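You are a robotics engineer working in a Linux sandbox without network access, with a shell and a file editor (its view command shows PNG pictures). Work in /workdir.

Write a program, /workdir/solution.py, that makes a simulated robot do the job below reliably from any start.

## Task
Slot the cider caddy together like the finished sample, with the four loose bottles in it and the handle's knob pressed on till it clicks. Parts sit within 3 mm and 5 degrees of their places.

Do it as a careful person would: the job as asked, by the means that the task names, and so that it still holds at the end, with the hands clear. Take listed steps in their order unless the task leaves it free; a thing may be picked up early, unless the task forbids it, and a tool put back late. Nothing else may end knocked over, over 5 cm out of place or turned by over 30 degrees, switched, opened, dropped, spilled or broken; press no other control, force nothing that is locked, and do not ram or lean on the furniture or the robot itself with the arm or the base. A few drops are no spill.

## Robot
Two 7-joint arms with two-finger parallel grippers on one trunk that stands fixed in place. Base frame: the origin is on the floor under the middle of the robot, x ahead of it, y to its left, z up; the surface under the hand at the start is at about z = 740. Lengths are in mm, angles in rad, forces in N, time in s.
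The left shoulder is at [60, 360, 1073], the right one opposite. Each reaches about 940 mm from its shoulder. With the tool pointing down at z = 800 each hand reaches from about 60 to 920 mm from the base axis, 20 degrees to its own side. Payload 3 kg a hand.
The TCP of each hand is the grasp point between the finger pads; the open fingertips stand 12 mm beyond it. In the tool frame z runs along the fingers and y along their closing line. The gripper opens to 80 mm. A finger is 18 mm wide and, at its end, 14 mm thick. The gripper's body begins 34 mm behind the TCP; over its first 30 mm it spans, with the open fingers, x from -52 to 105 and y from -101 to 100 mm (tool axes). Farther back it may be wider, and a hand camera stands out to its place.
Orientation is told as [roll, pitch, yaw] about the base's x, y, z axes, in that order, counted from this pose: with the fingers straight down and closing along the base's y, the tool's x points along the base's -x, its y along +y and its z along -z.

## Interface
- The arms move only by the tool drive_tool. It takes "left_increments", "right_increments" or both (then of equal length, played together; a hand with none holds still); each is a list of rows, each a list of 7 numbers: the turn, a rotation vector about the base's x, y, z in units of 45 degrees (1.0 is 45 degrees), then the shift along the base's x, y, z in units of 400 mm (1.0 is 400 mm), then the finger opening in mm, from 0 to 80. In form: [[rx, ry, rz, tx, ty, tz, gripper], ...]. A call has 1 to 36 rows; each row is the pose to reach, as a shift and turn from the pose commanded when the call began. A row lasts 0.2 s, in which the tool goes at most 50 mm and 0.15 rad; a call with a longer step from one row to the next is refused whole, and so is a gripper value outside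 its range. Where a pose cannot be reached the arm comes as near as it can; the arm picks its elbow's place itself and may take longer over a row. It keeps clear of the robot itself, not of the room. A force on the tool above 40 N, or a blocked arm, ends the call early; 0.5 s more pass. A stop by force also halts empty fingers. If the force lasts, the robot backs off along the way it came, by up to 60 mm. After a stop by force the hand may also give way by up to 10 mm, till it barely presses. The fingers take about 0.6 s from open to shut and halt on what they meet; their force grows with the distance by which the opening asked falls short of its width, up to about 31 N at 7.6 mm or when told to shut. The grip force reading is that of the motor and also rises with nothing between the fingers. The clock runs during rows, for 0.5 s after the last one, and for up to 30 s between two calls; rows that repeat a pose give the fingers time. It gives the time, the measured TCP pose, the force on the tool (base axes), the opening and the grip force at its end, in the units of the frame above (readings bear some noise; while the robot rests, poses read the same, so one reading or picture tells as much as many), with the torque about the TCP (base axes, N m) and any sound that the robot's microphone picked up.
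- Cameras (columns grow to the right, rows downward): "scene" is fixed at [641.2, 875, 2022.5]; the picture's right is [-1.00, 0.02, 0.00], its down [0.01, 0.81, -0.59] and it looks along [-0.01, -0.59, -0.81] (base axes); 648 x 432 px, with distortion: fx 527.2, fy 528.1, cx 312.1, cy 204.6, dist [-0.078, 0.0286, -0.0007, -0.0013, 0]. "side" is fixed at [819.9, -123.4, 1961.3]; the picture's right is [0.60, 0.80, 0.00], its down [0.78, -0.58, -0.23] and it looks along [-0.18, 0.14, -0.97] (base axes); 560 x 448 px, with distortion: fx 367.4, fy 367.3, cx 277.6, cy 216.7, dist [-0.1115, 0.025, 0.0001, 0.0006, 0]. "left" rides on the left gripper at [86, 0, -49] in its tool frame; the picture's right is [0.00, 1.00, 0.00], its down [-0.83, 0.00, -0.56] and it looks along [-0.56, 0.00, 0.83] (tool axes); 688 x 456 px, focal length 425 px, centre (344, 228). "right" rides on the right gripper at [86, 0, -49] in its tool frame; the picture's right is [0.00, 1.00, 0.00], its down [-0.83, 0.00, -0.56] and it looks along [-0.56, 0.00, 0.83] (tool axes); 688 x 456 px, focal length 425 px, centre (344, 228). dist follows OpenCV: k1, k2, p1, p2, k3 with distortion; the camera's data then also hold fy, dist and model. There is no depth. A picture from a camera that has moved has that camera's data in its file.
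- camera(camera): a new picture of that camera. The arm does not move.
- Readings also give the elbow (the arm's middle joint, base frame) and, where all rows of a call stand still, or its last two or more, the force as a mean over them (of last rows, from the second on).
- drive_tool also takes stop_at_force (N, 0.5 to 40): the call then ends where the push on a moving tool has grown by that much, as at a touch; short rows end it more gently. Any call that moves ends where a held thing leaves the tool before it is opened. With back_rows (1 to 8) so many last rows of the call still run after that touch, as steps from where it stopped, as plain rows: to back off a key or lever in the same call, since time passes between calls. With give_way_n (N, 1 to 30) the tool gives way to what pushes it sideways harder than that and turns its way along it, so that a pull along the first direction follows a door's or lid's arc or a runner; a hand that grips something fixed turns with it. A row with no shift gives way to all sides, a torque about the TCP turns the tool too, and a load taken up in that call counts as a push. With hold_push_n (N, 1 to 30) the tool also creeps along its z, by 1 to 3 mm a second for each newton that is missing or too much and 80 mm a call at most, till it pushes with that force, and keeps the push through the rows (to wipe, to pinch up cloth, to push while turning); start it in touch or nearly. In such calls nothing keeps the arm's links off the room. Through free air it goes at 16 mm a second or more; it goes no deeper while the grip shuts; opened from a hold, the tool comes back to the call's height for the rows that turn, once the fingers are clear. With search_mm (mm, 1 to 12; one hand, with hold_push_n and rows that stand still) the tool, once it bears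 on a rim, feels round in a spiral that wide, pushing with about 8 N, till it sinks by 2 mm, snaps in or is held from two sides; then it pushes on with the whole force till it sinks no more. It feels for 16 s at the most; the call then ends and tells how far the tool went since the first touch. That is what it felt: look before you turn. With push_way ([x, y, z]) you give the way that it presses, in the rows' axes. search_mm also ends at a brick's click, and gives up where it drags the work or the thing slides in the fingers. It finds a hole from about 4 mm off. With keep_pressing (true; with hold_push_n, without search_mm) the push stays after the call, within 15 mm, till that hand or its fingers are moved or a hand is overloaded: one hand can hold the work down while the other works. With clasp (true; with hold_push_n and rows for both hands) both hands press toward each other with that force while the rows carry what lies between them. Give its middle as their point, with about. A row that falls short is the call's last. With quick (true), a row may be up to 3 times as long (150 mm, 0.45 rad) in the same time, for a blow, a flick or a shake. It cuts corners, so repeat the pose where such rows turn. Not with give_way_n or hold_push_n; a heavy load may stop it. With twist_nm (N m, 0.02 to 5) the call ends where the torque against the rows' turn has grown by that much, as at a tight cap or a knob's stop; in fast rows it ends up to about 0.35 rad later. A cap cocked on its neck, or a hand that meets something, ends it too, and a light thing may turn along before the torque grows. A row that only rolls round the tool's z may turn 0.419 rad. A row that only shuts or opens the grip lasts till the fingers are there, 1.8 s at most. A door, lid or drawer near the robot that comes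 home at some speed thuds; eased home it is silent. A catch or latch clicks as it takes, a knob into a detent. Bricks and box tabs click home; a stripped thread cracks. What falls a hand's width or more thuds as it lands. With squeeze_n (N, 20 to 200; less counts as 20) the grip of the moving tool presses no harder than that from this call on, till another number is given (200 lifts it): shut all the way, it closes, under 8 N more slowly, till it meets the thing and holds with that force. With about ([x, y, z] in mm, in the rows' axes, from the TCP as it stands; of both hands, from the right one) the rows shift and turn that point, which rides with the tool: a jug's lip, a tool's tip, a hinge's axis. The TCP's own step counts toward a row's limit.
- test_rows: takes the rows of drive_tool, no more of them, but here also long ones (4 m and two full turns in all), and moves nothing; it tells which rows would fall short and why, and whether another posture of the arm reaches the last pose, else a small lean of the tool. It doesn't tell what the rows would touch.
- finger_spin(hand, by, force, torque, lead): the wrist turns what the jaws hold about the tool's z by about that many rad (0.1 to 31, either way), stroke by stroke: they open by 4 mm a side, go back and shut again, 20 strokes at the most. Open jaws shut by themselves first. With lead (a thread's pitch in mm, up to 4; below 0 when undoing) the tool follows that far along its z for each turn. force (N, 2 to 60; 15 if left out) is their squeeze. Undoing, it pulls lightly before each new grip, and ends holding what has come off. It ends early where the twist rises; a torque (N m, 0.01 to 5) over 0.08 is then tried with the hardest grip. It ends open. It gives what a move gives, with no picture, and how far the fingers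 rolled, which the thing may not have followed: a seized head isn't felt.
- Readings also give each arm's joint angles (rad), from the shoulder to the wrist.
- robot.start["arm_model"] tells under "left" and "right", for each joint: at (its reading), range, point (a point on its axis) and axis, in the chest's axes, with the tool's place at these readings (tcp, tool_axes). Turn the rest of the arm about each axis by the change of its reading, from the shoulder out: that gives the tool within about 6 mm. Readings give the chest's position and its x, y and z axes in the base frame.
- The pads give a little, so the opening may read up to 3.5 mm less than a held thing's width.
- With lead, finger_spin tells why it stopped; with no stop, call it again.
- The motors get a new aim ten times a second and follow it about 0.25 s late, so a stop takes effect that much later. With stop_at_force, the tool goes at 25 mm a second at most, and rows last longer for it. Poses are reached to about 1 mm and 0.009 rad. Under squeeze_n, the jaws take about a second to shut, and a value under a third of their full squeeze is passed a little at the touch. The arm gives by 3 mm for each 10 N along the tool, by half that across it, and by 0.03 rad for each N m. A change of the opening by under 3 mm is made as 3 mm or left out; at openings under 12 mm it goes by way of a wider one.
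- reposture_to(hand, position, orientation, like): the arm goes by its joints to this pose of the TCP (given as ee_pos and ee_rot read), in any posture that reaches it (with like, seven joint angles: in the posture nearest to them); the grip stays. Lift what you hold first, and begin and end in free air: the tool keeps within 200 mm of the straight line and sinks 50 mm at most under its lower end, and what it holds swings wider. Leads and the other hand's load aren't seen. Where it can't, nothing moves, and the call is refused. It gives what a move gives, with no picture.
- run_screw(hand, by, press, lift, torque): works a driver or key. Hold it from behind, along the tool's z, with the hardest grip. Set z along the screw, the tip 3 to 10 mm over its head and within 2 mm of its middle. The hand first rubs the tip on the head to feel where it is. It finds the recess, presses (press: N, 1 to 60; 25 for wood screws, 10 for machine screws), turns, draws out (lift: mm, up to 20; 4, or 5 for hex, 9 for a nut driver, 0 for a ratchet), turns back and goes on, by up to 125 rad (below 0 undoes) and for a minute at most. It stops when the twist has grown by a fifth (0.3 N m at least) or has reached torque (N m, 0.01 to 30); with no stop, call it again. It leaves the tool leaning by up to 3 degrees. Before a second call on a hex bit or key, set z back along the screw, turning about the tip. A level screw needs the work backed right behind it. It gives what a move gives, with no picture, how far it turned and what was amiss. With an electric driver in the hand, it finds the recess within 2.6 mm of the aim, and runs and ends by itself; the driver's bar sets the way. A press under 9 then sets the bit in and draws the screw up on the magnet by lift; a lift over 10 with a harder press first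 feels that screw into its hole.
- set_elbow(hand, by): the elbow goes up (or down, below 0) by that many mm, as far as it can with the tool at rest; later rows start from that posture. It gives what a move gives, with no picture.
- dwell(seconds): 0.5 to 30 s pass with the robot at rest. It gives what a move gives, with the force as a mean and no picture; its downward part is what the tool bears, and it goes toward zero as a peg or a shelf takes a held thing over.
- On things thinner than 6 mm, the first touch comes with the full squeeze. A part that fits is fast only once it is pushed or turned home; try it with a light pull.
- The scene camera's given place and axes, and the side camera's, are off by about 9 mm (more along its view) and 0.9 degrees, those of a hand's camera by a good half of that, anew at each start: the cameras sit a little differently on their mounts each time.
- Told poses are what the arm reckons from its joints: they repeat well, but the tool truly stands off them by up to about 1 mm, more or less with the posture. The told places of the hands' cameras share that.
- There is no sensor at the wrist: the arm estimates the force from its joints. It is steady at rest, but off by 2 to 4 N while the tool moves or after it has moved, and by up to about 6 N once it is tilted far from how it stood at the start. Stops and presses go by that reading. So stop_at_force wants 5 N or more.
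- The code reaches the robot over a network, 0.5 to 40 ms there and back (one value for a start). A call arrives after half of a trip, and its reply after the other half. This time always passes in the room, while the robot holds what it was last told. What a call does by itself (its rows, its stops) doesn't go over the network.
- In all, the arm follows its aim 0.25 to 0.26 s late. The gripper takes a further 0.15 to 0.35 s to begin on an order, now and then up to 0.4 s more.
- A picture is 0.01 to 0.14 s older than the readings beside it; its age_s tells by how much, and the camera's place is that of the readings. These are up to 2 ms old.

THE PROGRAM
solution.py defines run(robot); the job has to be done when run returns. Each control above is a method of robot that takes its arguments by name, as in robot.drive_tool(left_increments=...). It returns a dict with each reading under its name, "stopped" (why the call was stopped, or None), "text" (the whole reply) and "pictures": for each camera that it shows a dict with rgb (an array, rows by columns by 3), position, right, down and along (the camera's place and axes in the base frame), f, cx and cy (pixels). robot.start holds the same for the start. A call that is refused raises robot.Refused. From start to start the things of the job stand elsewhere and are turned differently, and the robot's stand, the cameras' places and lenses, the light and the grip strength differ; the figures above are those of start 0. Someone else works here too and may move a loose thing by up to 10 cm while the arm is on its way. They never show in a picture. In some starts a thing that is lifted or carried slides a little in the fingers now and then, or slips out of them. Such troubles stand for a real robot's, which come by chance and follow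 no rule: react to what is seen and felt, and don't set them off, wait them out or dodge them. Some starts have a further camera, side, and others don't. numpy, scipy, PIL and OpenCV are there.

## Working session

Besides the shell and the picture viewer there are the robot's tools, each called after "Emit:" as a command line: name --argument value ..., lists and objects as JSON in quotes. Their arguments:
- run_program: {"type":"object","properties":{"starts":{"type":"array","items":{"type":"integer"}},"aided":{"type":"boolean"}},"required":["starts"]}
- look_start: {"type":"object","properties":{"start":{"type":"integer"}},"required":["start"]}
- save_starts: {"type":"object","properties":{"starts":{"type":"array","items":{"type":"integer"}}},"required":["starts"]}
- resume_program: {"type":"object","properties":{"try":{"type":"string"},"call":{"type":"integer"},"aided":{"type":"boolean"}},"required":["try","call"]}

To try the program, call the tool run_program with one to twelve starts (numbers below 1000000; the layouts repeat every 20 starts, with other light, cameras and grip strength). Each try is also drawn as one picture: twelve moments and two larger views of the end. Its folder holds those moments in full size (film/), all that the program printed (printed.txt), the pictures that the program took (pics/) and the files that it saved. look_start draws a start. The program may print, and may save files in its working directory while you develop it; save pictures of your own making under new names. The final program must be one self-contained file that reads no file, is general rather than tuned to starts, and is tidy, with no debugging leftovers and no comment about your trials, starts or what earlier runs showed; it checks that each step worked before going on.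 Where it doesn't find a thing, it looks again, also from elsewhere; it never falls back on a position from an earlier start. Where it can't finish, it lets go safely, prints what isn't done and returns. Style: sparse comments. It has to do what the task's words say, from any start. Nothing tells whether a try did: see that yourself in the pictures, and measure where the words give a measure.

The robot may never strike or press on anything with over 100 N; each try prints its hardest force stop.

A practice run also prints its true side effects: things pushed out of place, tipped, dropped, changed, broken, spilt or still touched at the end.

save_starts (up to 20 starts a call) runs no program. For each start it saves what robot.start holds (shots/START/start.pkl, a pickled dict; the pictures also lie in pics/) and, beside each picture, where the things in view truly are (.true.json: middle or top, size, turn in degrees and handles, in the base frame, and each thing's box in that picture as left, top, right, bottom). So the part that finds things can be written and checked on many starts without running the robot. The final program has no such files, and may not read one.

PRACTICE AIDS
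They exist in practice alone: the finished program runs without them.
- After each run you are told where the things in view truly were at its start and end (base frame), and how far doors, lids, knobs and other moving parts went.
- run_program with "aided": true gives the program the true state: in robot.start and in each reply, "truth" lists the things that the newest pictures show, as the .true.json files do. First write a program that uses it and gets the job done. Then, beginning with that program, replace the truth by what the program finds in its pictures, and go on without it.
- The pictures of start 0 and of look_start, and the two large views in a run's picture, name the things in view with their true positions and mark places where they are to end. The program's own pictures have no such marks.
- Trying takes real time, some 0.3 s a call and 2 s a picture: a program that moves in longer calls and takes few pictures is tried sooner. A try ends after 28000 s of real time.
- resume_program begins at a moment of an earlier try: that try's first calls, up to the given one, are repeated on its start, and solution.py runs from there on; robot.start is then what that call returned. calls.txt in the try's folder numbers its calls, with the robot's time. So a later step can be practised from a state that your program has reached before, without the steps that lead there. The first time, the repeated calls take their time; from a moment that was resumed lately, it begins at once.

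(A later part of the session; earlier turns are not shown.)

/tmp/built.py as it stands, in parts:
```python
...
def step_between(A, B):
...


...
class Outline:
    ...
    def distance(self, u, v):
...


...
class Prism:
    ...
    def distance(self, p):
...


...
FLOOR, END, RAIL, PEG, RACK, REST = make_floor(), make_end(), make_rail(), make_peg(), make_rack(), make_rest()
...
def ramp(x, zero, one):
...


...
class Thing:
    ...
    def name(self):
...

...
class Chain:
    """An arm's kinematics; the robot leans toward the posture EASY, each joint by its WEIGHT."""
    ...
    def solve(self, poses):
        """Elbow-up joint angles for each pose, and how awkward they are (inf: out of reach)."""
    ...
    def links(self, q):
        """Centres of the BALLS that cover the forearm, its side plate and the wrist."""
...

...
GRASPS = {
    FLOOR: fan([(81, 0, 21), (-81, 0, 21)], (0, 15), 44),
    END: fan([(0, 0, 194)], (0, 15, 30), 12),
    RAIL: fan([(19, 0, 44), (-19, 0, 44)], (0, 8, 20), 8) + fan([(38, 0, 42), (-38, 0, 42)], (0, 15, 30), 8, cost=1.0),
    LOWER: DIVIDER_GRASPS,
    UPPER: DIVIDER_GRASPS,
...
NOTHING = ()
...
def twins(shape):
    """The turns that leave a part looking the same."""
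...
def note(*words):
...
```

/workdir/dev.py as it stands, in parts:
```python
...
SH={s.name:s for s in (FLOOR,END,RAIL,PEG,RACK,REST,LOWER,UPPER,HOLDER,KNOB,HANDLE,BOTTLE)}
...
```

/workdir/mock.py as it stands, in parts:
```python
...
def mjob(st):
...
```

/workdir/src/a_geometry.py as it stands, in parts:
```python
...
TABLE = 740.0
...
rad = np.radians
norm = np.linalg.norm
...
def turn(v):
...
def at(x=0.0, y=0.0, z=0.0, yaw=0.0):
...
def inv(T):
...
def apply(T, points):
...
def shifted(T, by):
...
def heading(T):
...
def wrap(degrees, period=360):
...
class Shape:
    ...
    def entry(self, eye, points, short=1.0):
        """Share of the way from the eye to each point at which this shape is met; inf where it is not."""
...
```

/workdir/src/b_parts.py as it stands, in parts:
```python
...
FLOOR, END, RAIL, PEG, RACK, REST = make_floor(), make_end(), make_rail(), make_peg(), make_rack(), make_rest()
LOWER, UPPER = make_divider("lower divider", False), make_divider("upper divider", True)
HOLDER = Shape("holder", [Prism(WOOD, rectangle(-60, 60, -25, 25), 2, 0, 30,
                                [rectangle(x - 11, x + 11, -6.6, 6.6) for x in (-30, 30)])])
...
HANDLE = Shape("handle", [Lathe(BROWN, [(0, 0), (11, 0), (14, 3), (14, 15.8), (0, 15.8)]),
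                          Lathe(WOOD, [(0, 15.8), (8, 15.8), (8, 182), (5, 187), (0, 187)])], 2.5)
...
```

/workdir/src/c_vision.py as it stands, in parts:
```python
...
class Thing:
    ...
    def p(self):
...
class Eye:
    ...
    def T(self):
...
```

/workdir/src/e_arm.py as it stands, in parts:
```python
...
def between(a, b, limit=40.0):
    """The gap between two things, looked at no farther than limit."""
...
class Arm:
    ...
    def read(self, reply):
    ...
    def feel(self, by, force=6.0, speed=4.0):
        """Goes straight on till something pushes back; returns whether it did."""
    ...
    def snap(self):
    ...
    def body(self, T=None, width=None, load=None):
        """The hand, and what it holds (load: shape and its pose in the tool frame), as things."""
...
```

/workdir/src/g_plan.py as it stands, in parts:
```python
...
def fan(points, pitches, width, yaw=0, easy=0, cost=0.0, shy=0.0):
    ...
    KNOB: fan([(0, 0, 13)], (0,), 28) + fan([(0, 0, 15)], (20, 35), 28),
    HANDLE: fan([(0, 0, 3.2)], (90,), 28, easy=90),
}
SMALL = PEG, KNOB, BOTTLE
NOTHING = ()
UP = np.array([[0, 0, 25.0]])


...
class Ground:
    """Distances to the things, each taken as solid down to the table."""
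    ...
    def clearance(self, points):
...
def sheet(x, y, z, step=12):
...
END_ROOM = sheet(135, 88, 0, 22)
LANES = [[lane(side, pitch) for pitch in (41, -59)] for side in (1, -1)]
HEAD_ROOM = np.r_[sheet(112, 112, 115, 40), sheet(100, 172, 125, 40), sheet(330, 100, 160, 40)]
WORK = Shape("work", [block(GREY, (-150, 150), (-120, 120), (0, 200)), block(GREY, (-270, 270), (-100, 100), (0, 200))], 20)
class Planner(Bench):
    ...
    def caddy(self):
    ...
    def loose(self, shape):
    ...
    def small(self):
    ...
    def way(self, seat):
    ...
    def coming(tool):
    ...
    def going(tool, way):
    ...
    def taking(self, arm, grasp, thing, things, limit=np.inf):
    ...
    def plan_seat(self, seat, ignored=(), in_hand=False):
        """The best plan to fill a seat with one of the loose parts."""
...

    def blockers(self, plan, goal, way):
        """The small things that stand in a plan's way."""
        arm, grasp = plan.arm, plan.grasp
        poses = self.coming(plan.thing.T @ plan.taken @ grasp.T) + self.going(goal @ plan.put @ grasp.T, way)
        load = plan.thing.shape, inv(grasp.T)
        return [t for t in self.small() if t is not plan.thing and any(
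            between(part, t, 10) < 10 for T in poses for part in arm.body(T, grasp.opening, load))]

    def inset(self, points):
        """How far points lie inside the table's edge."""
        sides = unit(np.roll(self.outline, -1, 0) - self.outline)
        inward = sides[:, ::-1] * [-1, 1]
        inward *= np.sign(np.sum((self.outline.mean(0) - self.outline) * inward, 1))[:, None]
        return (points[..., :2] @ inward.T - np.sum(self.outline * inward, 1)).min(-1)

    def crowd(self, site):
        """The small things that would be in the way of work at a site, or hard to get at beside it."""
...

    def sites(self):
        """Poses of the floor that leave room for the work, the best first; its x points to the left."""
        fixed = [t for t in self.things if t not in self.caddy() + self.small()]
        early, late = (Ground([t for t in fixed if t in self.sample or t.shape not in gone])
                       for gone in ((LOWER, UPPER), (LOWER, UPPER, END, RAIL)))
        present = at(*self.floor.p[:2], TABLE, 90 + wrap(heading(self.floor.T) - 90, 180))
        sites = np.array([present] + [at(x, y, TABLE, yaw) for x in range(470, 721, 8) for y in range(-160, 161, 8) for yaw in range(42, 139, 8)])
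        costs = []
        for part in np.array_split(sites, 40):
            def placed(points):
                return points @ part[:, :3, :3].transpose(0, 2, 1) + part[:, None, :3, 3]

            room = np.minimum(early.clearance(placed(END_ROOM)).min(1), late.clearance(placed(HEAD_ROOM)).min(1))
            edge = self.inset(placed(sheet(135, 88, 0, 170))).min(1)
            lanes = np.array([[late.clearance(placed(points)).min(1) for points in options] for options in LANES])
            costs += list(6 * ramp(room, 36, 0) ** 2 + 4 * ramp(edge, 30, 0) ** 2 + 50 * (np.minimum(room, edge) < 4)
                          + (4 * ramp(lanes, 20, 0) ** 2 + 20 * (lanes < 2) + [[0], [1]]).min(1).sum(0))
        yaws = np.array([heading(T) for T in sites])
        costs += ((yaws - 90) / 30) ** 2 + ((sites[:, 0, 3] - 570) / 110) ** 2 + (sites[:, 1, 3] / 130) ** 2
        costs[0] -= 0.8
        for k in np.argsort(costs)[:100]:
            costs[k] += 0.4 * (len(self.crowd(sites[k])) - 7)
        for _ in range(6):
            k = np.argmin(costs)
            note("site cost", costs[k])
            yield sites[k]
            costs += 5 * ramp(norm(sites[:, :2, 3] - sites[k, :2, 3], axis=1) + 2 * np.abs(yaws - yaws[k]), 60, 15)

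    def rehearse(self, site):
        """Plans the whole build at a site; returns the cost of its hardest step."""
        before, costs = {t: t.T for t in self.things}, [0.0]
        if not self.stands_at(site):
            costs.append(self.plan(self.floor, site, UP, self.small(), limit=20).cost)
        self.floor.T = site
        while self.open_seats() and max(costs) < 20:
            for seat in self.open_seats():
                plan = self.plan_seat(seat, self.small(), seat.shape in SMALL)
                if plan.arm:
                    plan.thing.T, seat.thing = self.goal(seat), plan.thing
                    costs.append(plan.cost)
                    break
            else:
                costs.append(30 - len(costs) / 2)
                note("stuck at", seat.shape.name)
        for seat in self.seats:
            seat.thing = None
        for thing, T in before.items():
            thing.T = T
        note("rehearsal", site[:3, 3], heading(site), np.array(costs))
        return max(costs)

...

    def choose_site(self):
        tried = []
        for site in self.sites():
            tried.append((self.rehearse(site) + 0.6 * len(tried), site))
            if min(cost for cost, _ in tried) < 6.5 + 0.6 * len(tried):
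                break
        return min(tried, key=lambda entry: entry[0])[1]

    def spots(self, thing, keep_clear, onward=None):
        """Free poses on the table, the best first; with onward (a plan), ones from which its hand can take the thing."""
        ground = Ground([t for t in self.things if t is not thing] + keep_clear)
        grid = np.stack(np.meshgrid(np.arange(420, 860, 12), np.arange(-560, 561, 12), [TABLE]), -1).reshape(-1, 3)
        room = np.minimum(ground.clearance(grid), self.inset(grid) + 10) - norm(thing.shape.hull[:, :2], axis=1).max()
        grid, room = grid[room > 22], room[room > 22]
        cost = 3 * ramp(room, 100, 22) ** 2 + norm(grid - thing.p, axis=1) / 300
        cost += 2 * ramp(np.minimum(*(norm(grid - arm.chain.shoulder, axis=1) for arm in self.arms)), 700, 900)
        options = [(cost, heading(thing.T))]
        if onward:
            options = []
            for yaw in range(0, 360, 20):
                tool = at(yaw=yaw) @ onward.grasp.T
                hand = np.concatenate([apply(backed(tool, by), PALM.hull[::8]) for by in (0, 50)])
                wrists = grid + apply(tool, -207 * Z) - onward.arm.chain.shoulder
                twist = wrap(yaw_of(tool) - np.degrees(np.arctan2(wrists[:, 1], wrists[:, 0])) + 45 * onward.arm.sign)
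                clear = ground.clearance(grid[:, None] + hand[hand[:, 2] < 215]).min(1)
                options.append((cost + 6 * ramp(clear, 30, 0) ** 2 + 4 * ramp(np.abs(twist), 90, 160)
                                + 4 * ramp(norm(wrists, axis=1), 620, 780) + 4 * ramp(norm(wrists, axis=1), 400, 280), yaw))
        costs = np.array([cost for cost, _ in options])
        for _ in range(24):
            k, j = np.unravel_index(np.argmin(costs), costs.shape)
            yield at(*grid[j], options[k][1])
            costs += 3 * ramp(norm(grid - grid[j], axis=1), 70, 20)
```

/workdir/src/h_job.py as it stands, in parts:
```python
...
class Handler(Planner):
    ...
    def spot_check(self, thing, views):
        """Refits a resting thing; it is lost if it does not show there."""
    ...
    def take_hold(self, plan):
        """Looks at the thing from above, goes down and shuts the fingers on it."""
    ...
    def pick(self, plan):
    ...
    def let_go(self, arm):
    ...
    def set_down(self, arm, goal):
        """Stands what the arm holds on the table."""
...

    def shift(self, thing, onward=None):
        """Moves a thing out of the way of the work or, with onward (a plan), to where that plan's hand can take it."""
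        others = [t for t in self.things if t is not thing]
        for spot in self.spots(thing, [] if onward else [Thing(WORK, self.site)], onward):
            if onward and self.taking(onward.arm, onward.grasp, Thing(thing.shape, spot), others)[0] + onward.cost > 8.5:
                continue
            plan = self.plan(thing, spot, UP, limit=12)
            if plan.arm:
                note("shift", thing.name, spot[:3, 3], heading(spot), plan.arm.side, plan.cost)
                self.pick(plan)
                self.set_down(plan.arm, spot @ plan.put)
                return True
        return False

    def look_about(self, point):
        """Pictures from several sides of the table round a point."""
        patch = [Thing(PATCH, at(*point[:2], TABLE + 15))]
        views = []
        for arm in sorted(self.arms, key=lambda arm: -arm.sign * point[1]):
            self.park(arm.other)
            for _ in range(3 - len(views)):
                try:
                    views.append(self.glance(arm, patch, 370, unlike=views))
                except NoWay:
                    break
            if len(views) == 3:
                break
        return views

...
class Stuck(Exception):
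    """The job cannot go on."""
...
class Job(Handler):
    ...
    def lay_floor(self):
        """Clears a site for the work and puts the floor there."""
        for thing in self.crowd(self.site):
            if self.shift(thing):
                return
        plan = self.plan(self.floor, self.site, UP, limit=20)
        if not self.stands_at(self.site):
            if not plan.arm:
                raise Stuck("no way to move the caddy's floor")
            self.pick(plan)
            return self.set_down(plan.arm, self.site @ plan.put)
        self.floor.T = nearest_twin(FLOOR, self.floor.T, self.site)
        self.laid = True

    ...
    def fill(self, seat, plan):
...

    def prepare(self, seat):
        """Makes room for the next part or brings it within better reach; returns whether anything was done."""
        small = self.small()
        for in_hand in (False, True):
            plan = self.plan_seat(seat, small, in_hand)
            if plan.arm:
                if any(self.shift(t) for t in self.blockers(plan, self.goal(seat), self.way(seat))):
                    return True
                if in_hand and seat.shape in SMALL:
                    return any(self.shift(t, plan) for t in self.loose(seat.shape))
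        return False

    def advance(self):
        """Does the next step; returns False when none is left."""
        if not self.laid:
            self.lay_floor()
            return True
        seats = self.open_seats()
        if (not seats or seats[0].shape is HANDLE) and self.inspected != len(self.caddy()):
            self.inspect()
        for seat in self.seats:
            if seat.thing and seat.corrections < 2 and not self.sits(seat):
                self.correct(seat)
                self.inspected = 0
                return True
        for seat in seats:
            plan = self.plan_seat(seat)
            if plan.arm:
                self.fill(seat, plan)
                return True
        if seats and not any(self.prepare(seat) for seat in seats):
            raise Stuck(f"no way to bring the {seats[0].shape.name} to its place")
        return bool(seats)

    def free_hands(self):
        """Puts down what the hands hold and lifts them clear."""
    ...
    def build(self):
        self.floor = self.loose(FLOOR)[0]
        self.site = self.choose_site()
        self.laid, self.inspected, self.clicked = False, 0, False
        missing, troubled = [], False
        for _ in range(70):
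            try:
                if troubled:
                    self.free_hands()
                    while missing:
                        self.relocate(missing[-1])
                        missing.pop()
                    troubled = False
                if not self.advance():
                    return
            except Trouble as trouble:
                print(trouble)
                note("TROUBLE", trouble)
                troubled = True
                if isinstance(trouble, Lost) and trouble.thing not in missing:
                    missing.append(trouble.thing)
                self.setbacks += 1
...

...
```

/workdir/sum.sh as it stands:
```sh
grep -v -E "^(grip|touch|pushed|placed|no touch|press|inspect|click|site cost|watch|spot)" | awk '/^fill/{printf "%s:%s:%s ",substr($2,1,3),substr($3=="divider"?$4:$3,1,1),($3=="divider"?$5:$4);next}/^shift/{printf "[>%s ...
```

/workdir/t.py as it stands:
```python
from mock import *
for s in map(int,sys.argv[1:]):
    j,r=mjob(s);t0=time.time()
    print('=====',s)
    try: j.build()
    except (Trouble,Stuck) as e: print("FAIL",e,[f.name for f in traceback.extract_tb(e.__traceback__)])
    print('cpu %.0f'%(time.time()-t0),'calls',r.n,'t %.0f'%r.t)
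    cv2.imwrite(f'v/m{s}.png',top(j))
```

View /workdir/v/a.png

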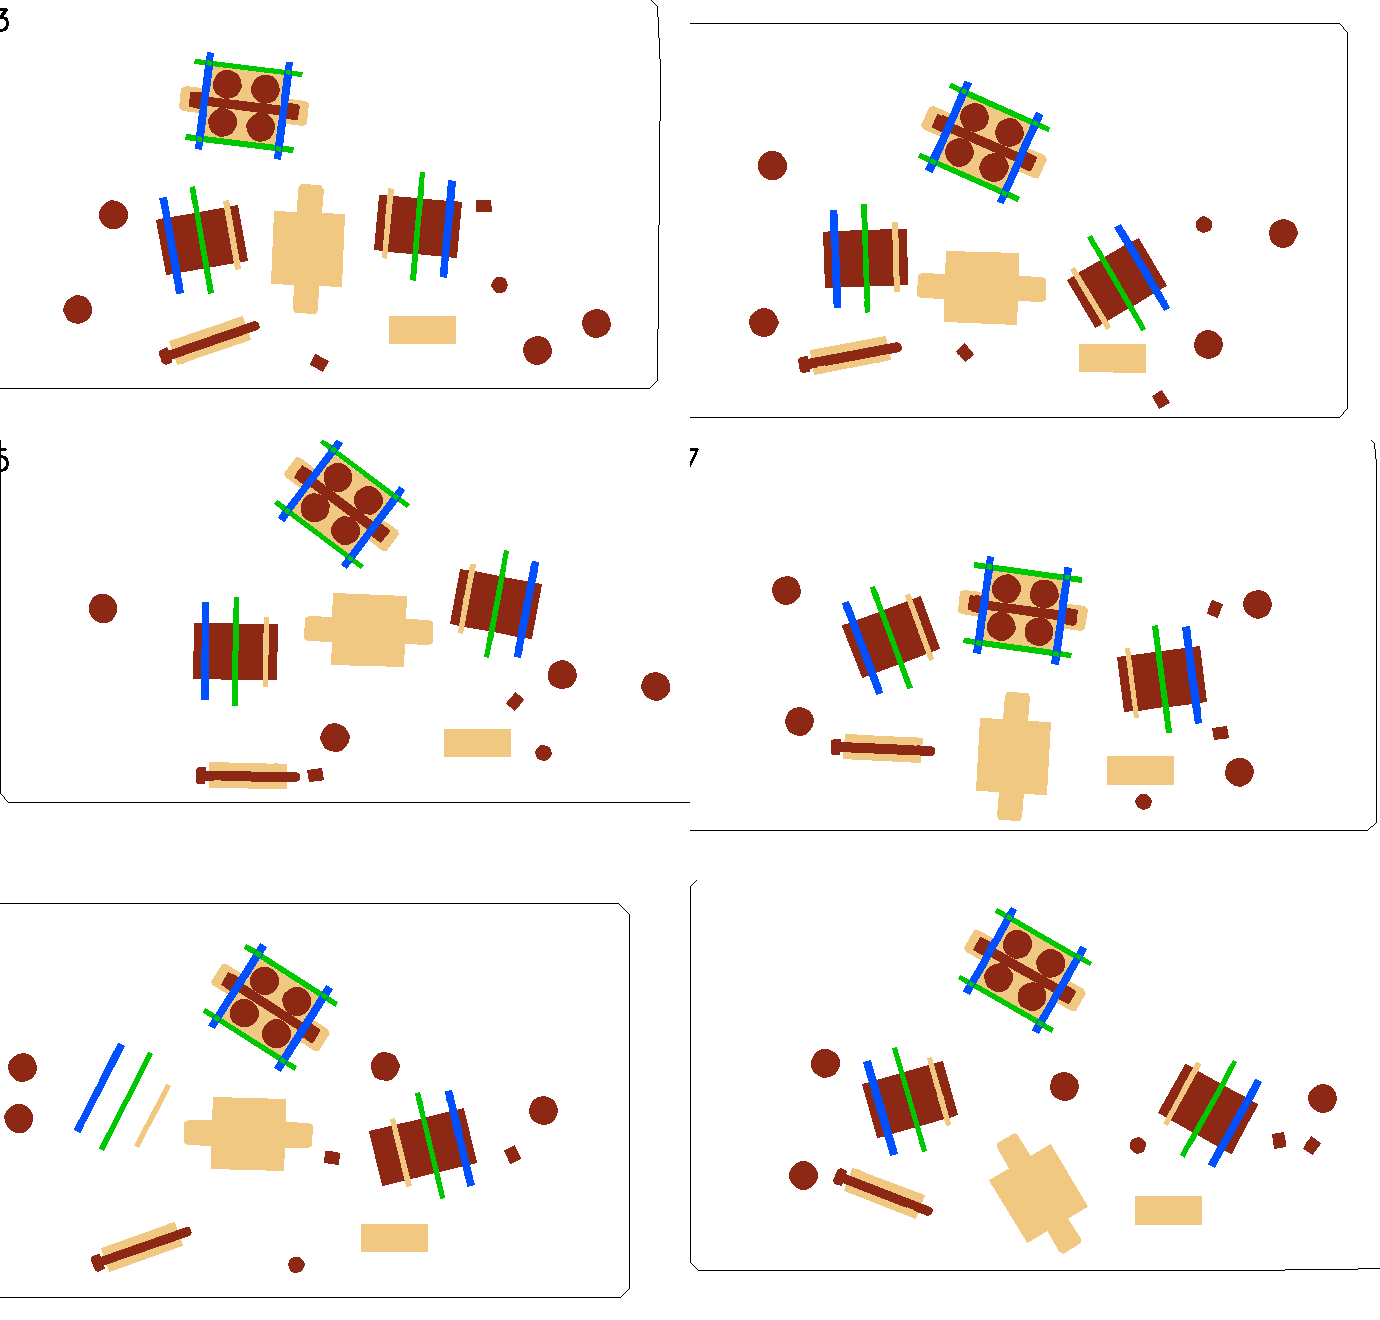

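```bash
cd /workdir; cat > /tmp/p.py <<'E'
import re
def sub(f,a,b,n=1):
    s=open(f).read()
    assert s.count(a)>=1,(f,a)
    assert n==0 or s.count(a)==n,(f,a,s.count(a))
    open(f,'w').write(s.replace(a,b))
def cut(f,a,b,new):
    s=open(f).read();i=s.index(a);j=s.index(b,i) if b else len(s)
    open(f,'w').write(s[:i]+new+s[j:])
G='/workdir/src/g_plan.py';H='/workdir/src/h_job.py';E_='/workdir/src/e_arm.py';F='/workdir/src/f_bench.py';D='/workdir/src/d_search.py';C='/workdir/src/c_vision.py';B='/workdir/src/b_parts.py';A='/workdir/src/a_geometry.py'
E
cp /tmp/p.py /workdir/p.py
cat > /tmp/q.py <<'E'
from p import *
sub(G,'''    HANDLE: fan([(0, 0, 3.2)], (90,), 28, easy=90),
''','''    HANDLE: fan([(0, 0, 3.2)], (90,), 28, easy=90),
    HOLDER: fan([(0, 0, 22)], (0, 20), 50),
    REST: fan([(55, 0, 18)], (0, 15), 44),
''')
cut(G,'    def blockers(','    def inset(','''    def sweep(self, plan, goal, way, in_hand):
        """The hand and its load at the stations of a plan."""
        grasp = plan.grasp
        poses = self.going(goal @ plan.put @ grasp.T, way) + ([] if in_hand else self.coming(plan.thing.T @ plan.taken @ grasp.T))
        return [part for T in poses for part in plan.arm.body(T, grasp.opening, (plan.thing.shape, inv(grasp.T)))]

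''')
cut(G,'    def sites(','    def rehearse(','''    def sites(self):
        """Poses of the floor that leave room for the work, with their costs, the best first; its x points to the left."""
        fixed = [t for t in self.things if t not in self.caddy() + self.small()]
        early, late = (Ground([t for t in fixed if t in self.sample or t.shape not in gone])
                       for gone in ((LOWER, UPPER), (LOWER, UPPER, END, RAIL)))
        present = at(*self.floor.p[:2], TABLE, 90 + wrap(heading(self.floor.T) - 90, 180))
        sites = np.array([present] + [at(x, y, TABLE, yaw) for x in range(470, 721, 8) for y in range(-160, 161, 8) for yaw in range(42, 139, 8)])
        costs = []
        for part in np.array_split(sites, 40):
            def placed(points):
                return points @ part[:, :3, :3].transpose(0, 2, 1) + part[:, None, :3, 3]

            room = np.minimum(early.clearance(placed(END_ROOM)).min(1), late.clearance(placed(HEAD_ROOM)).min(1))
            edge = self.inset(placed(sheet(135, 78, 0, 150))).min(1)
            lanes = np.array([[late.clearance(placed(points)).min(1) for points in options] for options in LANES])
            costs += list(6 * ramp(room, 36, 0) ** 2 + 5 * ramp(edge, 45, 0) ** 2 + 50 * (np.minimum(room, edge) < 4)
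                          + (4 * ramp(lanes, 20, 0) ** 2 + 20 * (lanes < 2) + [[0], [1]]).min(1).sum(0))
        yaws = np.array([heading(T) for T in sites])
        costs += ((yaws - 90) / 30) ** 2 + ((sites[:, 0, 3] - 570) / 110) ** 2 + (sites[:, 1, 3] / 130) ** 2
        costs[0] -= 0.8
        for k in np.argsort(costs)[:100]:
            costs[k] += 0.4 * (len(self.crowd(sites[k])) - 7)
        found = []
        for _ in range(5):
            k = np.argmin(costs)
            found.append((costs[k], sites[k]))
            costs += 30 * ramp(norm(sites[:, :2, 3] - sites[k, :2, 3], axis=1) + 2 * np.abs(yaws - yaws[k]), 50, 0)
        return found

    def riders(self, stand):
        return [t for t in self.loose(HANDLE) if stand.shape is REST and norm(t.middle - stand.middle) < 50]

    def slide_by(self, stand, by):
        for thing in [stand] + self.riders(stand):
            thing.T = shifted(thing.T, by)

    def slides(self):
        """Ways to widen the middle of the table by sliding the holder and the rest a little outward: {stand: shift}."""
        choices = []
        for stand in self.loose(HOLDER) + self.loose(REST):
            load = [stand] + self.riders(stand)
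            others = [t for t in self.things if t not in load + self.small()]
            ways = [turn(Z * rad(yaw)) @ Y * np.sign(stand.p[1]) * SLIDE for yaw in (0, 30, -30, 60, -60)]
            free = [by for by in ways if self.inset(apply(stand.T, stand.shape.hull) + by).min() > 8
                    and all(between(Thing(t.shape, shifted(t.T, by)), other, 10) > 8 for t in load for other in others)]
            choices.append([None] + [(stand, by) for by in free[:1]])
        return [dict(filter(None, choice)) for choice in itertools.product(*choices)]

''')
cut(G,'    def choose_site(','    def spots(','''    def choose_site(self):
        """Where to build, and what to slide aside for it."""
        def supposing(slides, task, *arguments):
            for stand, by in slides.items():
                self.slide_by(stand, by)
            result = task(*arguments)
            for stand, by in slides.items():
                self.slide_by(stand, -by)
            return result

        options = [(cost + 2.5 * len(slides), site, slides) for slides in self.slides() for cost, site in supposing(slides, self.sites)]
        tried = []
        for cost, site, slides in sorted(options, key=lambda option: option[0])[:8]:
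            note("site cost", cost, [t.name for t in slides])
            tried.append((supposing(slides, self.rehearse, site) + 0.6 * len(tried), site, slides))
            if min(entry[0] for entry in tried) < 6.5 + 0.6 * len(tried):
                break
        _, site, slides = min(tried, key=lambda entry: entry[0])
        return site, {stand: shifted(stand.T, by) for stand, by in slides.items()}

''')
sub(G,'NOTHING = ()\n','NOTHING = ()\nSLIDE = 36.0\n')
cut(H,'    def shift(','    def look_about(','''    def shift(self, thing, keep_clear=(), onward=None):
        """Moves a thing out of the way of the work or, with onward (a plan), to where that plan's hand can take it."""
        others = [t for t in self.things if t is not thing]
        for spot in self.spots(thing, [] if onward else [Thing(WORK, self.site), *keep_clear], onward):
            if onward and self.taking(onward.arm, onward.grasp, Thing(thing.shape, spot), others)[0] + onward.cost > 8.5:
                continue
            plan = self.plan(thing, spot, UP, limit=12)
            if plan.arm:
                note("shift", thing.name, spot[:3, 3], heading(spot), plan.arm.side, plan.cost)
                self.pick(plan)
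                self.set_down(plan.arm, spot @ plan.put)
                return True
        return False

    def clear(self, parts, but=None):
        """Moves one of the small things that stand among these parts; returns whether it did."""
        return any(self.shift(t, parts) for t in self.small() if t is not but and any(between(part, t, 10) < 10 for part in parts))

    def slide(self, stand, goal):
        """Draws the holder or the rest along the table."""
        riders, by = self.riders(stand), goal[:3, 3] - stand.p
        if self.clear([Thing(t.shape, shifted(t.T, by)) for t in [stand] + riders]):
            return False
        plan = self.plan(stand, goal, [], riders, limit=14)
        note("slide", stand.name, by, plan.cost)
        if plan.arm:
            self.take_hold(plan)
            start, plan.arm.held = plan.arm.T[:3, 3], None
            plan.arm.feel((goal[:3, 3] - stand.p) * [1, 1, 0], 12, 2)
            self.slide_by(stand, plan.arm.T[:3, 3] - start)
            self.let_go(plan.arm)
            for thing in [stand] + riders:
                self.spot_check(thing, [plan.arm.snap()])
        return True

''')
sub(H,'''        for thing in self.crowd(self.site):
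            if self.shift(thing):
                return
''','''        if any(self.shift(thing) for thing in self.crowd(self.site)):
            return
        for stand, goal in self.to_slide.items():
            if norm(stand.p - goal[:3, 3]) < 6 or self.slide(stand, goal):
                del self.to_slide[stand]
            return
''')
cut(H,'    def prepare(','    def advance(','''    def prepare(self, seat):
        """Makes room for the next part or brings it within better reach; returns whether anything was done."""
        for in_hand in (False, True):
            plan = self.plan_seat(seat, self.small(), in_hand)
            if plan.arm:
                if self.clear(self.sweep(plan, self.goal(seat), self.way(seat), in_hand), plan.thing):
                    return True
                if in_hand and seat.shape in SMALL:
                    return any(self.shift(t, onward=plan) for t in self.loose(seat.shape))
        return False

''')
sub(H,'''                self.fill(seat, plan)
                return True
        if seats and not any(self.prepare(seat) for seat in seats):
            raise Stuck(f"no way to bring the {seats[0].shape.name} to its place")
        return bool(seats)
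''','''                self.fill(seat, plan)
            if plan.arm or self.prepare(seat):
                return True
        if seats:
            raise Stuck(f"no way to bring the {seats[0].shape.name} to its place")
        return False
''')
sub(H,'self.site = self.choose_site()','self.site, self.to_slide = self.choose_site()')
E
python3 /tmp/q.py 2>&1 || (cp /tmp/q.py q.py; python3 q.py)
sed -i 's/|site cost//' sum.sh
(python3 t.py 13 9 | sh sum.sh) > /tmp/o1 2>&1 & (python3 t.py 0 17 15| sh sum.sh) > /tmp/o2 2>&1; wait; cat /tmp/o1 /tmp/o2
```

```text
#13 site cost 9.087996432444301 ['holder']
rehearsal [622.  24. 740.] 50.0 [0.   0.85 3.59 4.69 0.5  0.67 5.25 5.5  2.15 2.04 1.04 1.38 1.34 0.8  5.52 3.52]
[>peg r 1.2] (nw) slide holder [  0. -36.   0.] 14
low:l:3.6 upp:r:4.7 end:l:0.5 FAIL no way to bring the end to its place ['<module>', 'build', 'advance']
cpu 20 calls 92 t 195

#9 site cost 2.2317969639847144 []
rehearsal [582.  96. 740.] 130.0 [0.   0.54 3.53 3.9  0.67 0.81 6.17 2.03 3.43 4.79 0.84 0.65 1.01 1.22 7.09 4.78]
[>peg l 1.5] (nw) low:l:3.5 upp:r:3.9 end:r:0.7 end:l:0.8 peg:r:6.0 rai:l:2.3 rai:l:3.4 [>peg l 3.2] peg:r:7.9 bot:l:1.0 bot:r:1.5 bot:r:1.2 bot:l:1.4 han:l:7.1 kno:r:5.8 cpu 64 calls 358 t 743
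/tmp/built.py:776: UserWarning: Gimbal lock detected. Setting third angle to zero since it is not possible to uniquely determine all angles.
  reply = getattr(self.robot, control)(**arguments)

#0 site cost -1.512555419702149 []
rehearsal [614. -16. 740.] 90.0 [0.   0.72 4.43 3.92 0.55 0.66 5.33 4.34 2.23 2.31 0.86 0.81 1.42 1.01 3.84 2.59]
[>knob r 5.4] [>bottle r 1.4] low:l:4.4 upp:r:3.9 end:l:0.6 end:r:0.7 [>peg r 1.9] peg:l:5.2 [>bottle r 1.7] peg:r:3.7 rai:l:2.4 rai:r:2.6 bot:l:1.2 bot:l:1.4 bot:r:1.3 bot:r:1.3 han:l:3.8 kno:r:4.1 cpu 59 calls 401 t 841

#17 site cost 3.268235333485485 []
stuck at lower divider
rehearsal [590.  64. 740.] 106.0 [ 0.   0.6 29. ]
site cost 3.546724458308414 []
stuck at lower divider
rehearsal [582.  24. 740.] 98.0 [ 0.    0.68 29.  ]
site cost 3.5990143274957607 ['holder']
stuck at lower divider
rehearsal [542.  24. 740.] 90.0 [ 0.   0.7 29. ]
site cost 3.6466586531016243 ['rest']
stuck at lower divider
rehearsal [542.  56. 740.] 90.0 [ 0.    0.66 29.  ]
site cost 3.8207941115286936 ['rest']
stuck at lower divider
rehearsal [574.  64. 740.] 106.0 [ 0.   0.6 29. ]
site cost 4.027369888638093 []
stuck at lower divider
rehearsal [598.  56. 740.] 82.0 [ 0.    0.69 29.  ]
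site cost 4.27344948712382 []
stuck at lower divider
rehearsal [550.  64. 740.] 90.0 [ 0.    0.65 29.  ]
site cost 4.611481276889787 ['rest']
stuck at lower divider
rehearsal [582.  24. 740.] 98.0 [ 0.    0.68 29.  ]
FAIL no way to bring the lower divider to its place ['<module>', 'build', 'advance']
cpu 22 calls 15 t 29

#15 site cost 0.6714672365100816 []
rehearsal [702. -56. 740.] 106.0 [0.   4.46 4.14 4.11 0.59 0.7  5.15 2.3  5.99 4.2  0.77 1.87 1.16 1.59 3.96 3.3 ]
[>peg l 2.8] [>bottle l 0.8] low:l:4.1 upp:r:4.1 end:l:0.6 end:r:0.7 [>bottle l 1.3] peg:l:5.5 rai:l:2.4 rai:r:6.0 [>bottle r 1.4] (nw) peg:r:4.1 (nw) bot:l:1.4 bot:r:1.9 bot:l:1.5 bot:r:2.2 han:l:4.0 kno:r:4.0 cpu 63 calls 394 t 802
```

```bash
cd /workdir; cat t2.py; cat > t2b.py <<'E'
from mock import *
s=int(sys.argv[1]);shape=SH[sys.argv[2]]
j,r=mjob(s);j.floor=j.loose(FLOOR)[0]
for thing in j.loose(shape):
  print(thing.p,heading(thing.T))
  things=[t for t in j.things if t is not thing and t not in j.small()]
  for g in GRASPS[shape]:
    row=[]
    for arm in j.arms:
      for tw in twins(shape)[:2]:
        tool=thing.T@tw@g.T;P=j.coming(tool);q,aw=arm.chain.solve(P)
        worst=min(((arm.room(T,[t],g.opening,NOTHING,qq,30),t.name[:6]+('*' if t in j.sample else '')) for T,qq in zip(P,q) for t in things))
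        row.append('%4.1f %5.1f %-7s'%(aw.max(),*worst))
    print(g.T[:3,3].round(),g.T[:3,2],' | '.join(row))
E
python3 t2b.py 17 "lower divider"
```

```text
from mock import *
j,r=mjob(0);j.floor=j.loose(FLOOR)[0];j.site=j.floor.T=at(612,-12,740,90)
k=int(sys.argv[1])
for s in j.seats[:k]: s.thing=j.loose(s.shape)[0];s.thing.T=j.floor.T@s.T
seat=j.seats[k];goal=j.goal(seat);way=j.way(seat);print(goal[:3,3],way)
for g in GRASPS[seat.shape]:
  for a in j.arms:
    for tw in twins(seat.shape):
        tool=goal@tw@g.T
        poses=[tool, backed(tool, 35), backed(tool, 75)] + [shifted(tool, step * share) for step in way for share in (0.5, 1)]
        q,aw=a.chain.solve(poses)
        if not np.isfinite(aw).all(): continue
        rooms=[a.room(T,j.things,g.release,NOTHING,qq) for T,qq in zip(poses,q)]
        if min(rooms)>-2: print(a.side,g.T[:3,3],tool[:3,2],tool[:3,0],round(aw.max(),1),np.array(rooms))
for g in GRASPS[seat.shape]:
    a=j.left
    for tw in twins(seat.shape):
        tool=goal@tw@g.T
        print(g.T[:3,3],tool[:3,2],[(part.name,t.name,round(between(part,t,5),1)) for part in a.body(tool,g.release) for t in j.things if between(part,t,5)<3])
[810.9  211.13 748.1 ] 20.459529335347142
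[21.  0. 53.] [ 0.  0. -1.]  1.9  -3.8 end     |  0.4  -4.8 end*    |  inf -301.8 bottle* |  inf -90.8 bottle*
[20.  0. 53.] [ 0.26  0.   -0.97]  0.1 -11.4 end     |  inf  -4.7 end     |  inf  -1.8 handle* |  inf -447.0 bottle*
[22.  0. 53.] [-0.26  0.   -0.97]  inf -51.8 end     |  0.0  -5.2 end*    |  inf -366.7 bottle* |  inf -49.0 floor  
[19.  0. 52.] [ 0.5   0.   -0.87]  0.3  -8.7 end     |  inf -230.1 bottle* |  inf -67.2 floor   |  inf -126.5 bottle*
[23.  0. 52.] [-0.5   0.   -0.87]  inf -393.9 bottle* |  0.0  -5.3 end*    |  inf -417.0 bottle* |  inf  -5.3 end*   
[-21.   0.  53.] [ 0.  0. -1.]  0.2  -4.8 end*    |  2.2  -3.8 end     |  inf -145.1 bottle* |  inf -193.7 bottle*
[-22.   0.  53.] [ 0.26  0.   -0.97]  0.0  -5.4 end*    |  inf -50.2 rail*   |  inf  -5.4 end*    |  inf -407.1 bottle*
[-20.   0.  53.] [-0.26  0.   -0.97]  inf  -2.9 end     |  0.3  -7.5 end     |  inf -419.0 bottle* |  inf -58.0 bottle*
[-23.   0.  52.] [ 0.5   0.   -0.87]  0.5  -5.4 end*    |  inf -437.8 bottle* |  inf  -5.4 end*    |  inf -127.2 bottle*
[-19.   0.  52.] [-0.5   0.   -0.87]  inf -335.5 bottle* |  0.0  -5.9 end     |  inf -297.2 bottle* |  inf -17.2 floor  
[42.  0. 53.] [ 0.  0. -1.]  inf  -3.8 end     |  0.0  -5.4 end*    |  inf -376.3 bottle* |  inf -73.1 bottle*
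[41.  0. 53.] [ 0.26  0.   -0.97]  0.8 -12.9 end     |  2.5  -6.6 end     |  inf -119.0 bottle* |  inf -435.5 bottle*
[43.  0. 53.] [-0.26  0.   -0.97]  inf -56.0 rack    |  0.0  -5.8 end*    |  inf -327.5 bottle* |  inf  -5.8 end*   
[40.  0. 52.] [ 0.5   0.   -0.87]  0.2 -18.1 end     |  inf -50.0 bottle* |  inf -89.3 bottle* |  inf -198.6 bottle*
[44.  0. 52.] [-0.5   0.   -0.87]  inf -398.0 bottle* |  0.0  -5.7 end*    |  inf -428.8 bottle* |  inf  -5.7 end*   
[39.  0. 52.] [ 0.67  0.   -0.74]  1.6  -9.6 end     |  inf -416.7 bottle* |  inf  -5.7 end*    |  inf -135.5 bottle*
[45.  0. 52.] [-0.67  0.   -0.74]  inf -78.3 bottle* |  0.3  -3.9 end*    |  inf -151.8 bottle* |  inf  -3.9 end*   
[-42.   0.  53.] [ 0.  0. -1.]  0.0  -5.2 end*    |  inf  -6.1 end     |  inf  -5.2 end*    |  inf -306.4 bottle*
[-43.   0.  53.] [ 0.26  0.   -0.97]  0.0  -4.9 end*    |  inf -46.4 rail*   |  inf  -4.9 end*    |  inf -355.3 bottle*
[-41.   0.  53.] [-0.26  0.   -0.97]  2.3  -5.8 end*    |  1.0  -9.5 end     |  inf -412.0 bottle* |  inf -79.4 bottle*
[-44.   0.  52.] [ 0.5   0.   -0.87]  0.6  -5.7 end*    |  inf -440.4 bottle* |  inf  -5.7 end*    |  inf -132.3 bottle*
[-40.   0.  52.] [-0.5   0.   -0.87]  inf -101.7 bottle* |  0.0  -9.9 end     |  inf -290.9 bottle* |  inf -35.6 floor  
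[-45.   0.  52.] [ 0.67  0.   -0.74]  inf  -3.6 end*    |  inf -406.7 bottle* |  inf  -3.6 end*    |  inf -256.6 bottle*
[-39.   0.  52.] [-0.67  0.   -0.74]  inf -404.2 bottle* |  0.3  -5.8 end*    |  inf -504.7 bottle* |  inf -74.1 bottle*
[52.  0. 54.] [ 0.  0. -1.]  inf -58.4 end     |  0.0  -4.7 end*    |  inf -396.3 bottle* |  inf -55.9 bottle*
[51.  0. 54.] [ 0.34  0.   -0.94]  0.7 -15.6 end     |  inf  -8.6 end     |  inf -113.7 bottle* |  inf -445.1 bottle*
[53.  0. 54.] [-0.34  0.   -0.94]  inf -343.7 bottle* |  0.0  -5.2 end*    |  inf -272.1 bottle* |  inf  -5.2 end*   
[49.  0. 53.] [ 0.64  0.   -0.77]  1.1 -15.9 end     |  inf -435.7 bottle* |  inf -136.6 bottle* |  inf -97.9 bottle*
[55.  0. 53.] [-0.64  0.   -0.77]  inf -85.2 bottle* |  0.3 -14.2 end*    |  inf -474.6 bottle* |  inf -14.2 end*   
[49.  0. 52.] [ 0.82  0.   -0.57]  inf  -6.5 rack    |  inf -456.6 bottle* |  inf -150.5 bottle* |  inf -450.5 bottle*
[55.  0. 52.] [-0.82  0.   -0.57]  inf -238.1 bottle* |  0.7  -2.8 end*    |  inf   3.5 end     |  inf  -2.8 end*   
[-52.   0.  54.] [ 0.  0. -1.]  0.0  -5.9 end*    |  inf  -5.5 end     |  inf -61.8 bottle* |  inf -359.3 bottle*
[-53.   0.  54.] [ 0.34  0.   -0.94]  0.0  -5.2 end*    |  inf -246.8 bottle* |  inf  -5.2 end*    |  inf -222.3 bottle*
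[-51.   0.  54.] [-0.34  0.   -0.94]  inf  -5.7 end*    |  0.9 -10.9 end     |  inf -411.1 bottle* |  inf  -1.8 handle*
[-55.   0.  53.] [ 0.64  0.   -0.77]  2.2 -14.2 end*    |  inf -367.6 bottle* |  inf -14.2 end*    |  inf -241.0 bottle*
[-49.   0.  53.] [-0.64  0.   -0.77]  inf -375.6 bottle* |  0.2  -4.2 end     |  inf -494.6 bottle* |  inf -88.4 bottle*
[-55.   0.  52.] [ 0.82  0.   -0.57]  inf  -2.2 end*    |  inf   3.5 end     |  inf  -2.2 end*    |  inf -513.6 bottle*
[-49.   0.  52.] [-0.82  0.   -0.57]  inf -272.5 bottle* |  0.6  -5.7 end*    |  inf   3.2 end     |  inf -138.4 bottle*
```

```bash
cd /workdir; cat > t2b.py <<'E'
from mock import *
s=int(sys.argv[1]);shape=SH[sys.argv[2]]
j,r=mjob(s);j.floor=j.loose(FLOOR)[0]
for thing in j.loose(shape):
  print(thing.p,heading(thing.T),[ (t.name,step_between(thing.T,t.T)*[1,1,1,57,57,57]) for t in j.things if norm(t.p-thing.p)<125 and t.shape in(END,RACK)])
  things=[t for t in j.things if t is not thing and t not in j.small()]
  for g in GRASPS[shape]:
    for arm in j.arms:
      for tw in twins(shape)[:2]:
        tool=thing.T@tw@g.T;P=j.coming(tool);q,aw=arm.chain.solve(P)
        if not np.isfinite(aw).all(): continue
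        row=[]
        for t in things:
          a=[arm.room(T,[t],g.opening,NOTHING,None,30) for T,qq in zip(P,q)]
          b=np.array([t.distance(arm.chain.links(qq))-Chain.BALLS for qq in q])
          if min(a)<8: row.append('hand-%s%s %.0f@%d'%(t.name[:4],'*'*(t in j.sample),min(a),np.argmin(a)))
          if b.min()<8: row.append('ball%d-%s%s %.0f'%(b.min(0).argmin(),t.name[:4],'*'*(t in j.sample),b.min()))
        print(arm.side[0],(tw@g.T)[:3,3].round(),tool[:3,2],tool[:3,0],'%.1f'%aw.max(),*row)
E
python3 t2b.py 17 "lower divider"
```

```text
[810.9  211.13 748.1 ] 20.459529335347142 [('end', array([  -3.43, -124.06,   -7.52,   -0.12,    0.52,  150.84])), ('rack', array([ 0.3 , 54.36, -8.27, -0.5 ,  0.43,  0.1 ])), ('end', array([  0.4 , 109.87,  -0.41,  -0.31,  -0.17,   0.09]))]
l [21.  0. 53.] [-0.    0.01 -1.  ] [-0.94 -0.35  0.  ] 1.9 hand-hand* -0@1 hand-end 3@3 ball6-end -4
l [-21.   0.  53.] [-0.    0.01 -1.  ] [ 0.94  0.35 -0.  ] 0.4 hand-end* -5@0 hand-rail* 6@0 hand-hand* -1@2 hand-end 3@3 ball6-end -4
l [20.  0. 53.] [ 0.24  0.1  -0.97] [-0.91 -0.34 -0.26] 0.1 hand-end* 1@1 hand-hand* -2@1 hand-end 3@3 ball6-end -11
l [-22.   0.  53.] [ 0.24  0.1  -0.97] [0.91 0.34 0.26] 0.0 hand-end* -5@0 hand-rail* -0@0 hand-end 3@3 ball6-end -3
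l [19.  0. 52.] [ 0.47  0.18 -0.87] [-0.81 -0.3  -0.5 ] 0.3 hand-end* -5@1 hand-hand* -1@3 hand-end 3@3 ball6-end -9
l [-23.   0.  52.] [ 0.47  0.18 -0.87] [0.81 0.3  0.5 ] 0.0 hand-end* -5@0 hand-rail* -4@0 hand-end 3@0
l [-21.   0.  53.] [-0.    0.01 -1.  ] [-0.94 -0.35  0.  ] 0.2 hand-end* -5@0 hand-rail* 6@0 hand-hand* -1@2 hand-end 3@3 ball6-end -4
l [21. -0. 53.] [-0.    0.01 -1.  ] [ 0.94  0.35 -0.  ] 2.2 hand-hand* -0@1 hand-end 3@3 ball6-end -4
l [-22.   0.  53.] [ 0.24  0.1  -0.97] [-0.91 -0.34 -0.26] 0.0 hand-end* -5@0 hand-rail* -2@0 hand-hand* 7@0 hand-end 3@3 ball6-end 4
l [20. -0. 53.] [ 0.24  0.1  -0.97] [0.91 0.34 0.26] 0.3 hand-end* 1@1 hand-hand* -2@1 hand-end 3@3 ball6-end -8
l [-23.   0.  52.] [ 0.47  0.18 -0.87] [-0.81 -0.3  -0.5 ] 0.5 hand-end* -5@0 hand-rail* -3@0 hand-end 3@0
l [19. -0. 52.] [ 0.47  0.18 -0.87] [0.81 0.3  0.5 ] 0.0 hand-end* -5@0 hand-hand* -1@3 hand-end 3@3 ball6-end -6
l [-42.   0.  53.] [-0.    0.01 -1.  ] [ 0.94  0.35 -0.  ] 0.0 hand-end* -5@0 hand-rail* -3@0 hand-end 3@0 ball6-end -4
l [41.  0. 53.] [ 0.24  0.1  -0.97] [-0.91 -0.34 -0.26] 0.8 hand-end* 7@1 hand-hand* -2@1 hand-end 3@3 ball6-end -13
l [-41.   0.  53.] [-0.25 -0.09 -0.97] [ 0.9   0.34 -0.26] 2.5 hand-end* -6@0 hand-rail* -1@0 hand-hand* -2@1 hand-end 3@3 ball6-end -7
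l [-43.   0.  53.] [ 0.24  0.1  -0.97] [0.91 0.34 0.26] 0.0 hand-end* -6@0 hand-rail* -3@0 hand-end 3@0 ball6-end 6
l [40.  0. 52.] [ 0.47  0.18 -0.87] [-0.81 -0.3  -0.5 ] 0.2 hand-end* -1@1 hand-hand* -2@1 hand-end 3@3 ball6-end -18
l [-44.   0.  52.] [ 0.47  0.18 -0.87] [0.81 0.3  0.5 ] 0.0 hand-end* -6@0 hand-rail* -2@0 hand-end 3@0
l [39.  0. 52.] [ 0.62  0.24 -0.74] [-0.7  -0.26 -0.67] 1.6 hand-end* -6@0 hand-hand* -1@3 hand-rack 4@0 hand-end 3@3 ball6-end -10
l [-45.   0.  52.] [ 0.62  0.24 -0.74] [0.7  0.26 0.67] 0.3 hand-end* -4@0 hand-rail* -3@0 hand-end 3@0
l [-42.   0.  53.] [-0.    0.01 -1.  ] [-0.94 -0.35  0.  ] 0.0 hand-end* -5@0 hand-rail* -4@0 hand-hand* 7@0 hand-end 3@3 ball6-end -0
l [-43.   0.  53.] [ 0.24  0.1  -0.97] [-0.91 -0.34 -0.26] 0.0 hand-end* -5@0 hand-rail* -2@0 hand-end 3@3
l [-41.   0.  53.] [-0.25 -0.09 -0.97] [-0.9  -0.34  0.26] 2.3 hand-end* -6@0 hand-rail* -1@0 hand-hand* -2@1 hand-end 3@3 ball6-end -4
l [41. -0. 53.] [ 0.24  0.1  -0.97] [0.91 0.34 0.26] 1.0 hand-end* 7@0 hand-hand* -2@1 hand-end 3@3 ball6-end -9
l [-44.   0.  52.] [ 0.47  0.18 -0.87] [-0.81 -0.3  -0.5 ] 0.6 hand-end* -6@0 hand-rail* -4@0 hand-end 3@0
l [40. -0. 52.] [ 0.47  0.18 -0.87] [0.81 0.3  0.5 ] 0.0 hand-end* -2@1 hand-hand* -2@3 hand-end 3@3 ball6-end -10
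l [39. -0. 52.] [ 0.62  0.24 -0.74] [0.7  0.26 0.67] 0.3 hand-end* -6@1 hand-rail* 5@0 hand-hand* -1@3 hand-end 3@3 ball6-end 1
l [-52.   0.  54.] [-0.    0.01 -1.  ] [ 0.94  0.35 -0.  ] 0.0 hand-end* -5@0 hand-rail* -4@0 hand-end 3@3 ball6-end -3
l [51.  0. 54.] [ 0.32  0.12 -0.94] [-0.88 -0.33 -0.34] 0.7 hand-end* 6@2 hand-hand* -2@1 hand-end 3@3 ball6-end -16
l [-53.   0.  54.] [ 0.32  0.12 -0.94] [0.88 0.33 0.34] 0.0 hand-end* -5@0 hand-rail* -3@0 hand-end 3@0
l [49.  0. 53.] [ 0.6   0.23 -0.77] [-0.72 -0.26 -0.64] 1.1 hand-end* -3@1 hand-hand* -2@3 hand-rack 6@0 hand-end 3@3 ball6-end -16
l [-55.   0.  53.] [ 0.6   0.23 -0.77] [0.72 0.26 0.64] 0.3 hand-end* -14@0 hand-rail* -2@0 hand-end 3@0
l [-55.   0.  52.] [ 0.77  0.29 -0.57] [0.54 0.2  0.82] 0.7 hand-end* -3@0 hand-rail* 1@0 hand-rail 5@0 hand-end 3@0
l [-52.   0.  54.] [-0.    0.01 -1.  ] [-0.94 -0.35  0.  ] 0.0 hand-end* -6@0 hand-rail* -2@0 hand-hand* 7@0 hand-end 3@0 ball6-end 5
l [-53.   0.  54.] [ 0.32  0.12 -0.94] [-0.88 -0.33 -0.34] 0.0 hand-end* -5@0 hand-rail* -2@0 hand-end 3@0
l [51. -0. 54.] [ 0.32  0.12 -0.94] [0.88 0.33 0.34] 0.9 hand-end* 5@0 hand-hand* -2@1 hand-end 3@3 ball6-end -11
l [-55.   0.  53.] [ 0.6   0.23 -0.77] [-0.72 -0.26 -0.64] 2.2 hand-end* -14@0 hand-rail* -4@0 hand-end 3@0
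l [49. -0. 53.] [ 0.6   0.23 -0.77] [0.72 0.26 0.64] 0.2 hand-end* -4@1 hand-rail* 5@0 hand-hand* -2@3 hand-end 3@3 ball6-end -4
l [49. -0. 52.] [ 0.77  0.29 -0.57] [0.54 0.2  0.82] 0.6 hand-end* -6@0 hand-rail* -3@0 hand-hand* 7@3 hand-rail 5@0 hand-end 3@3
```

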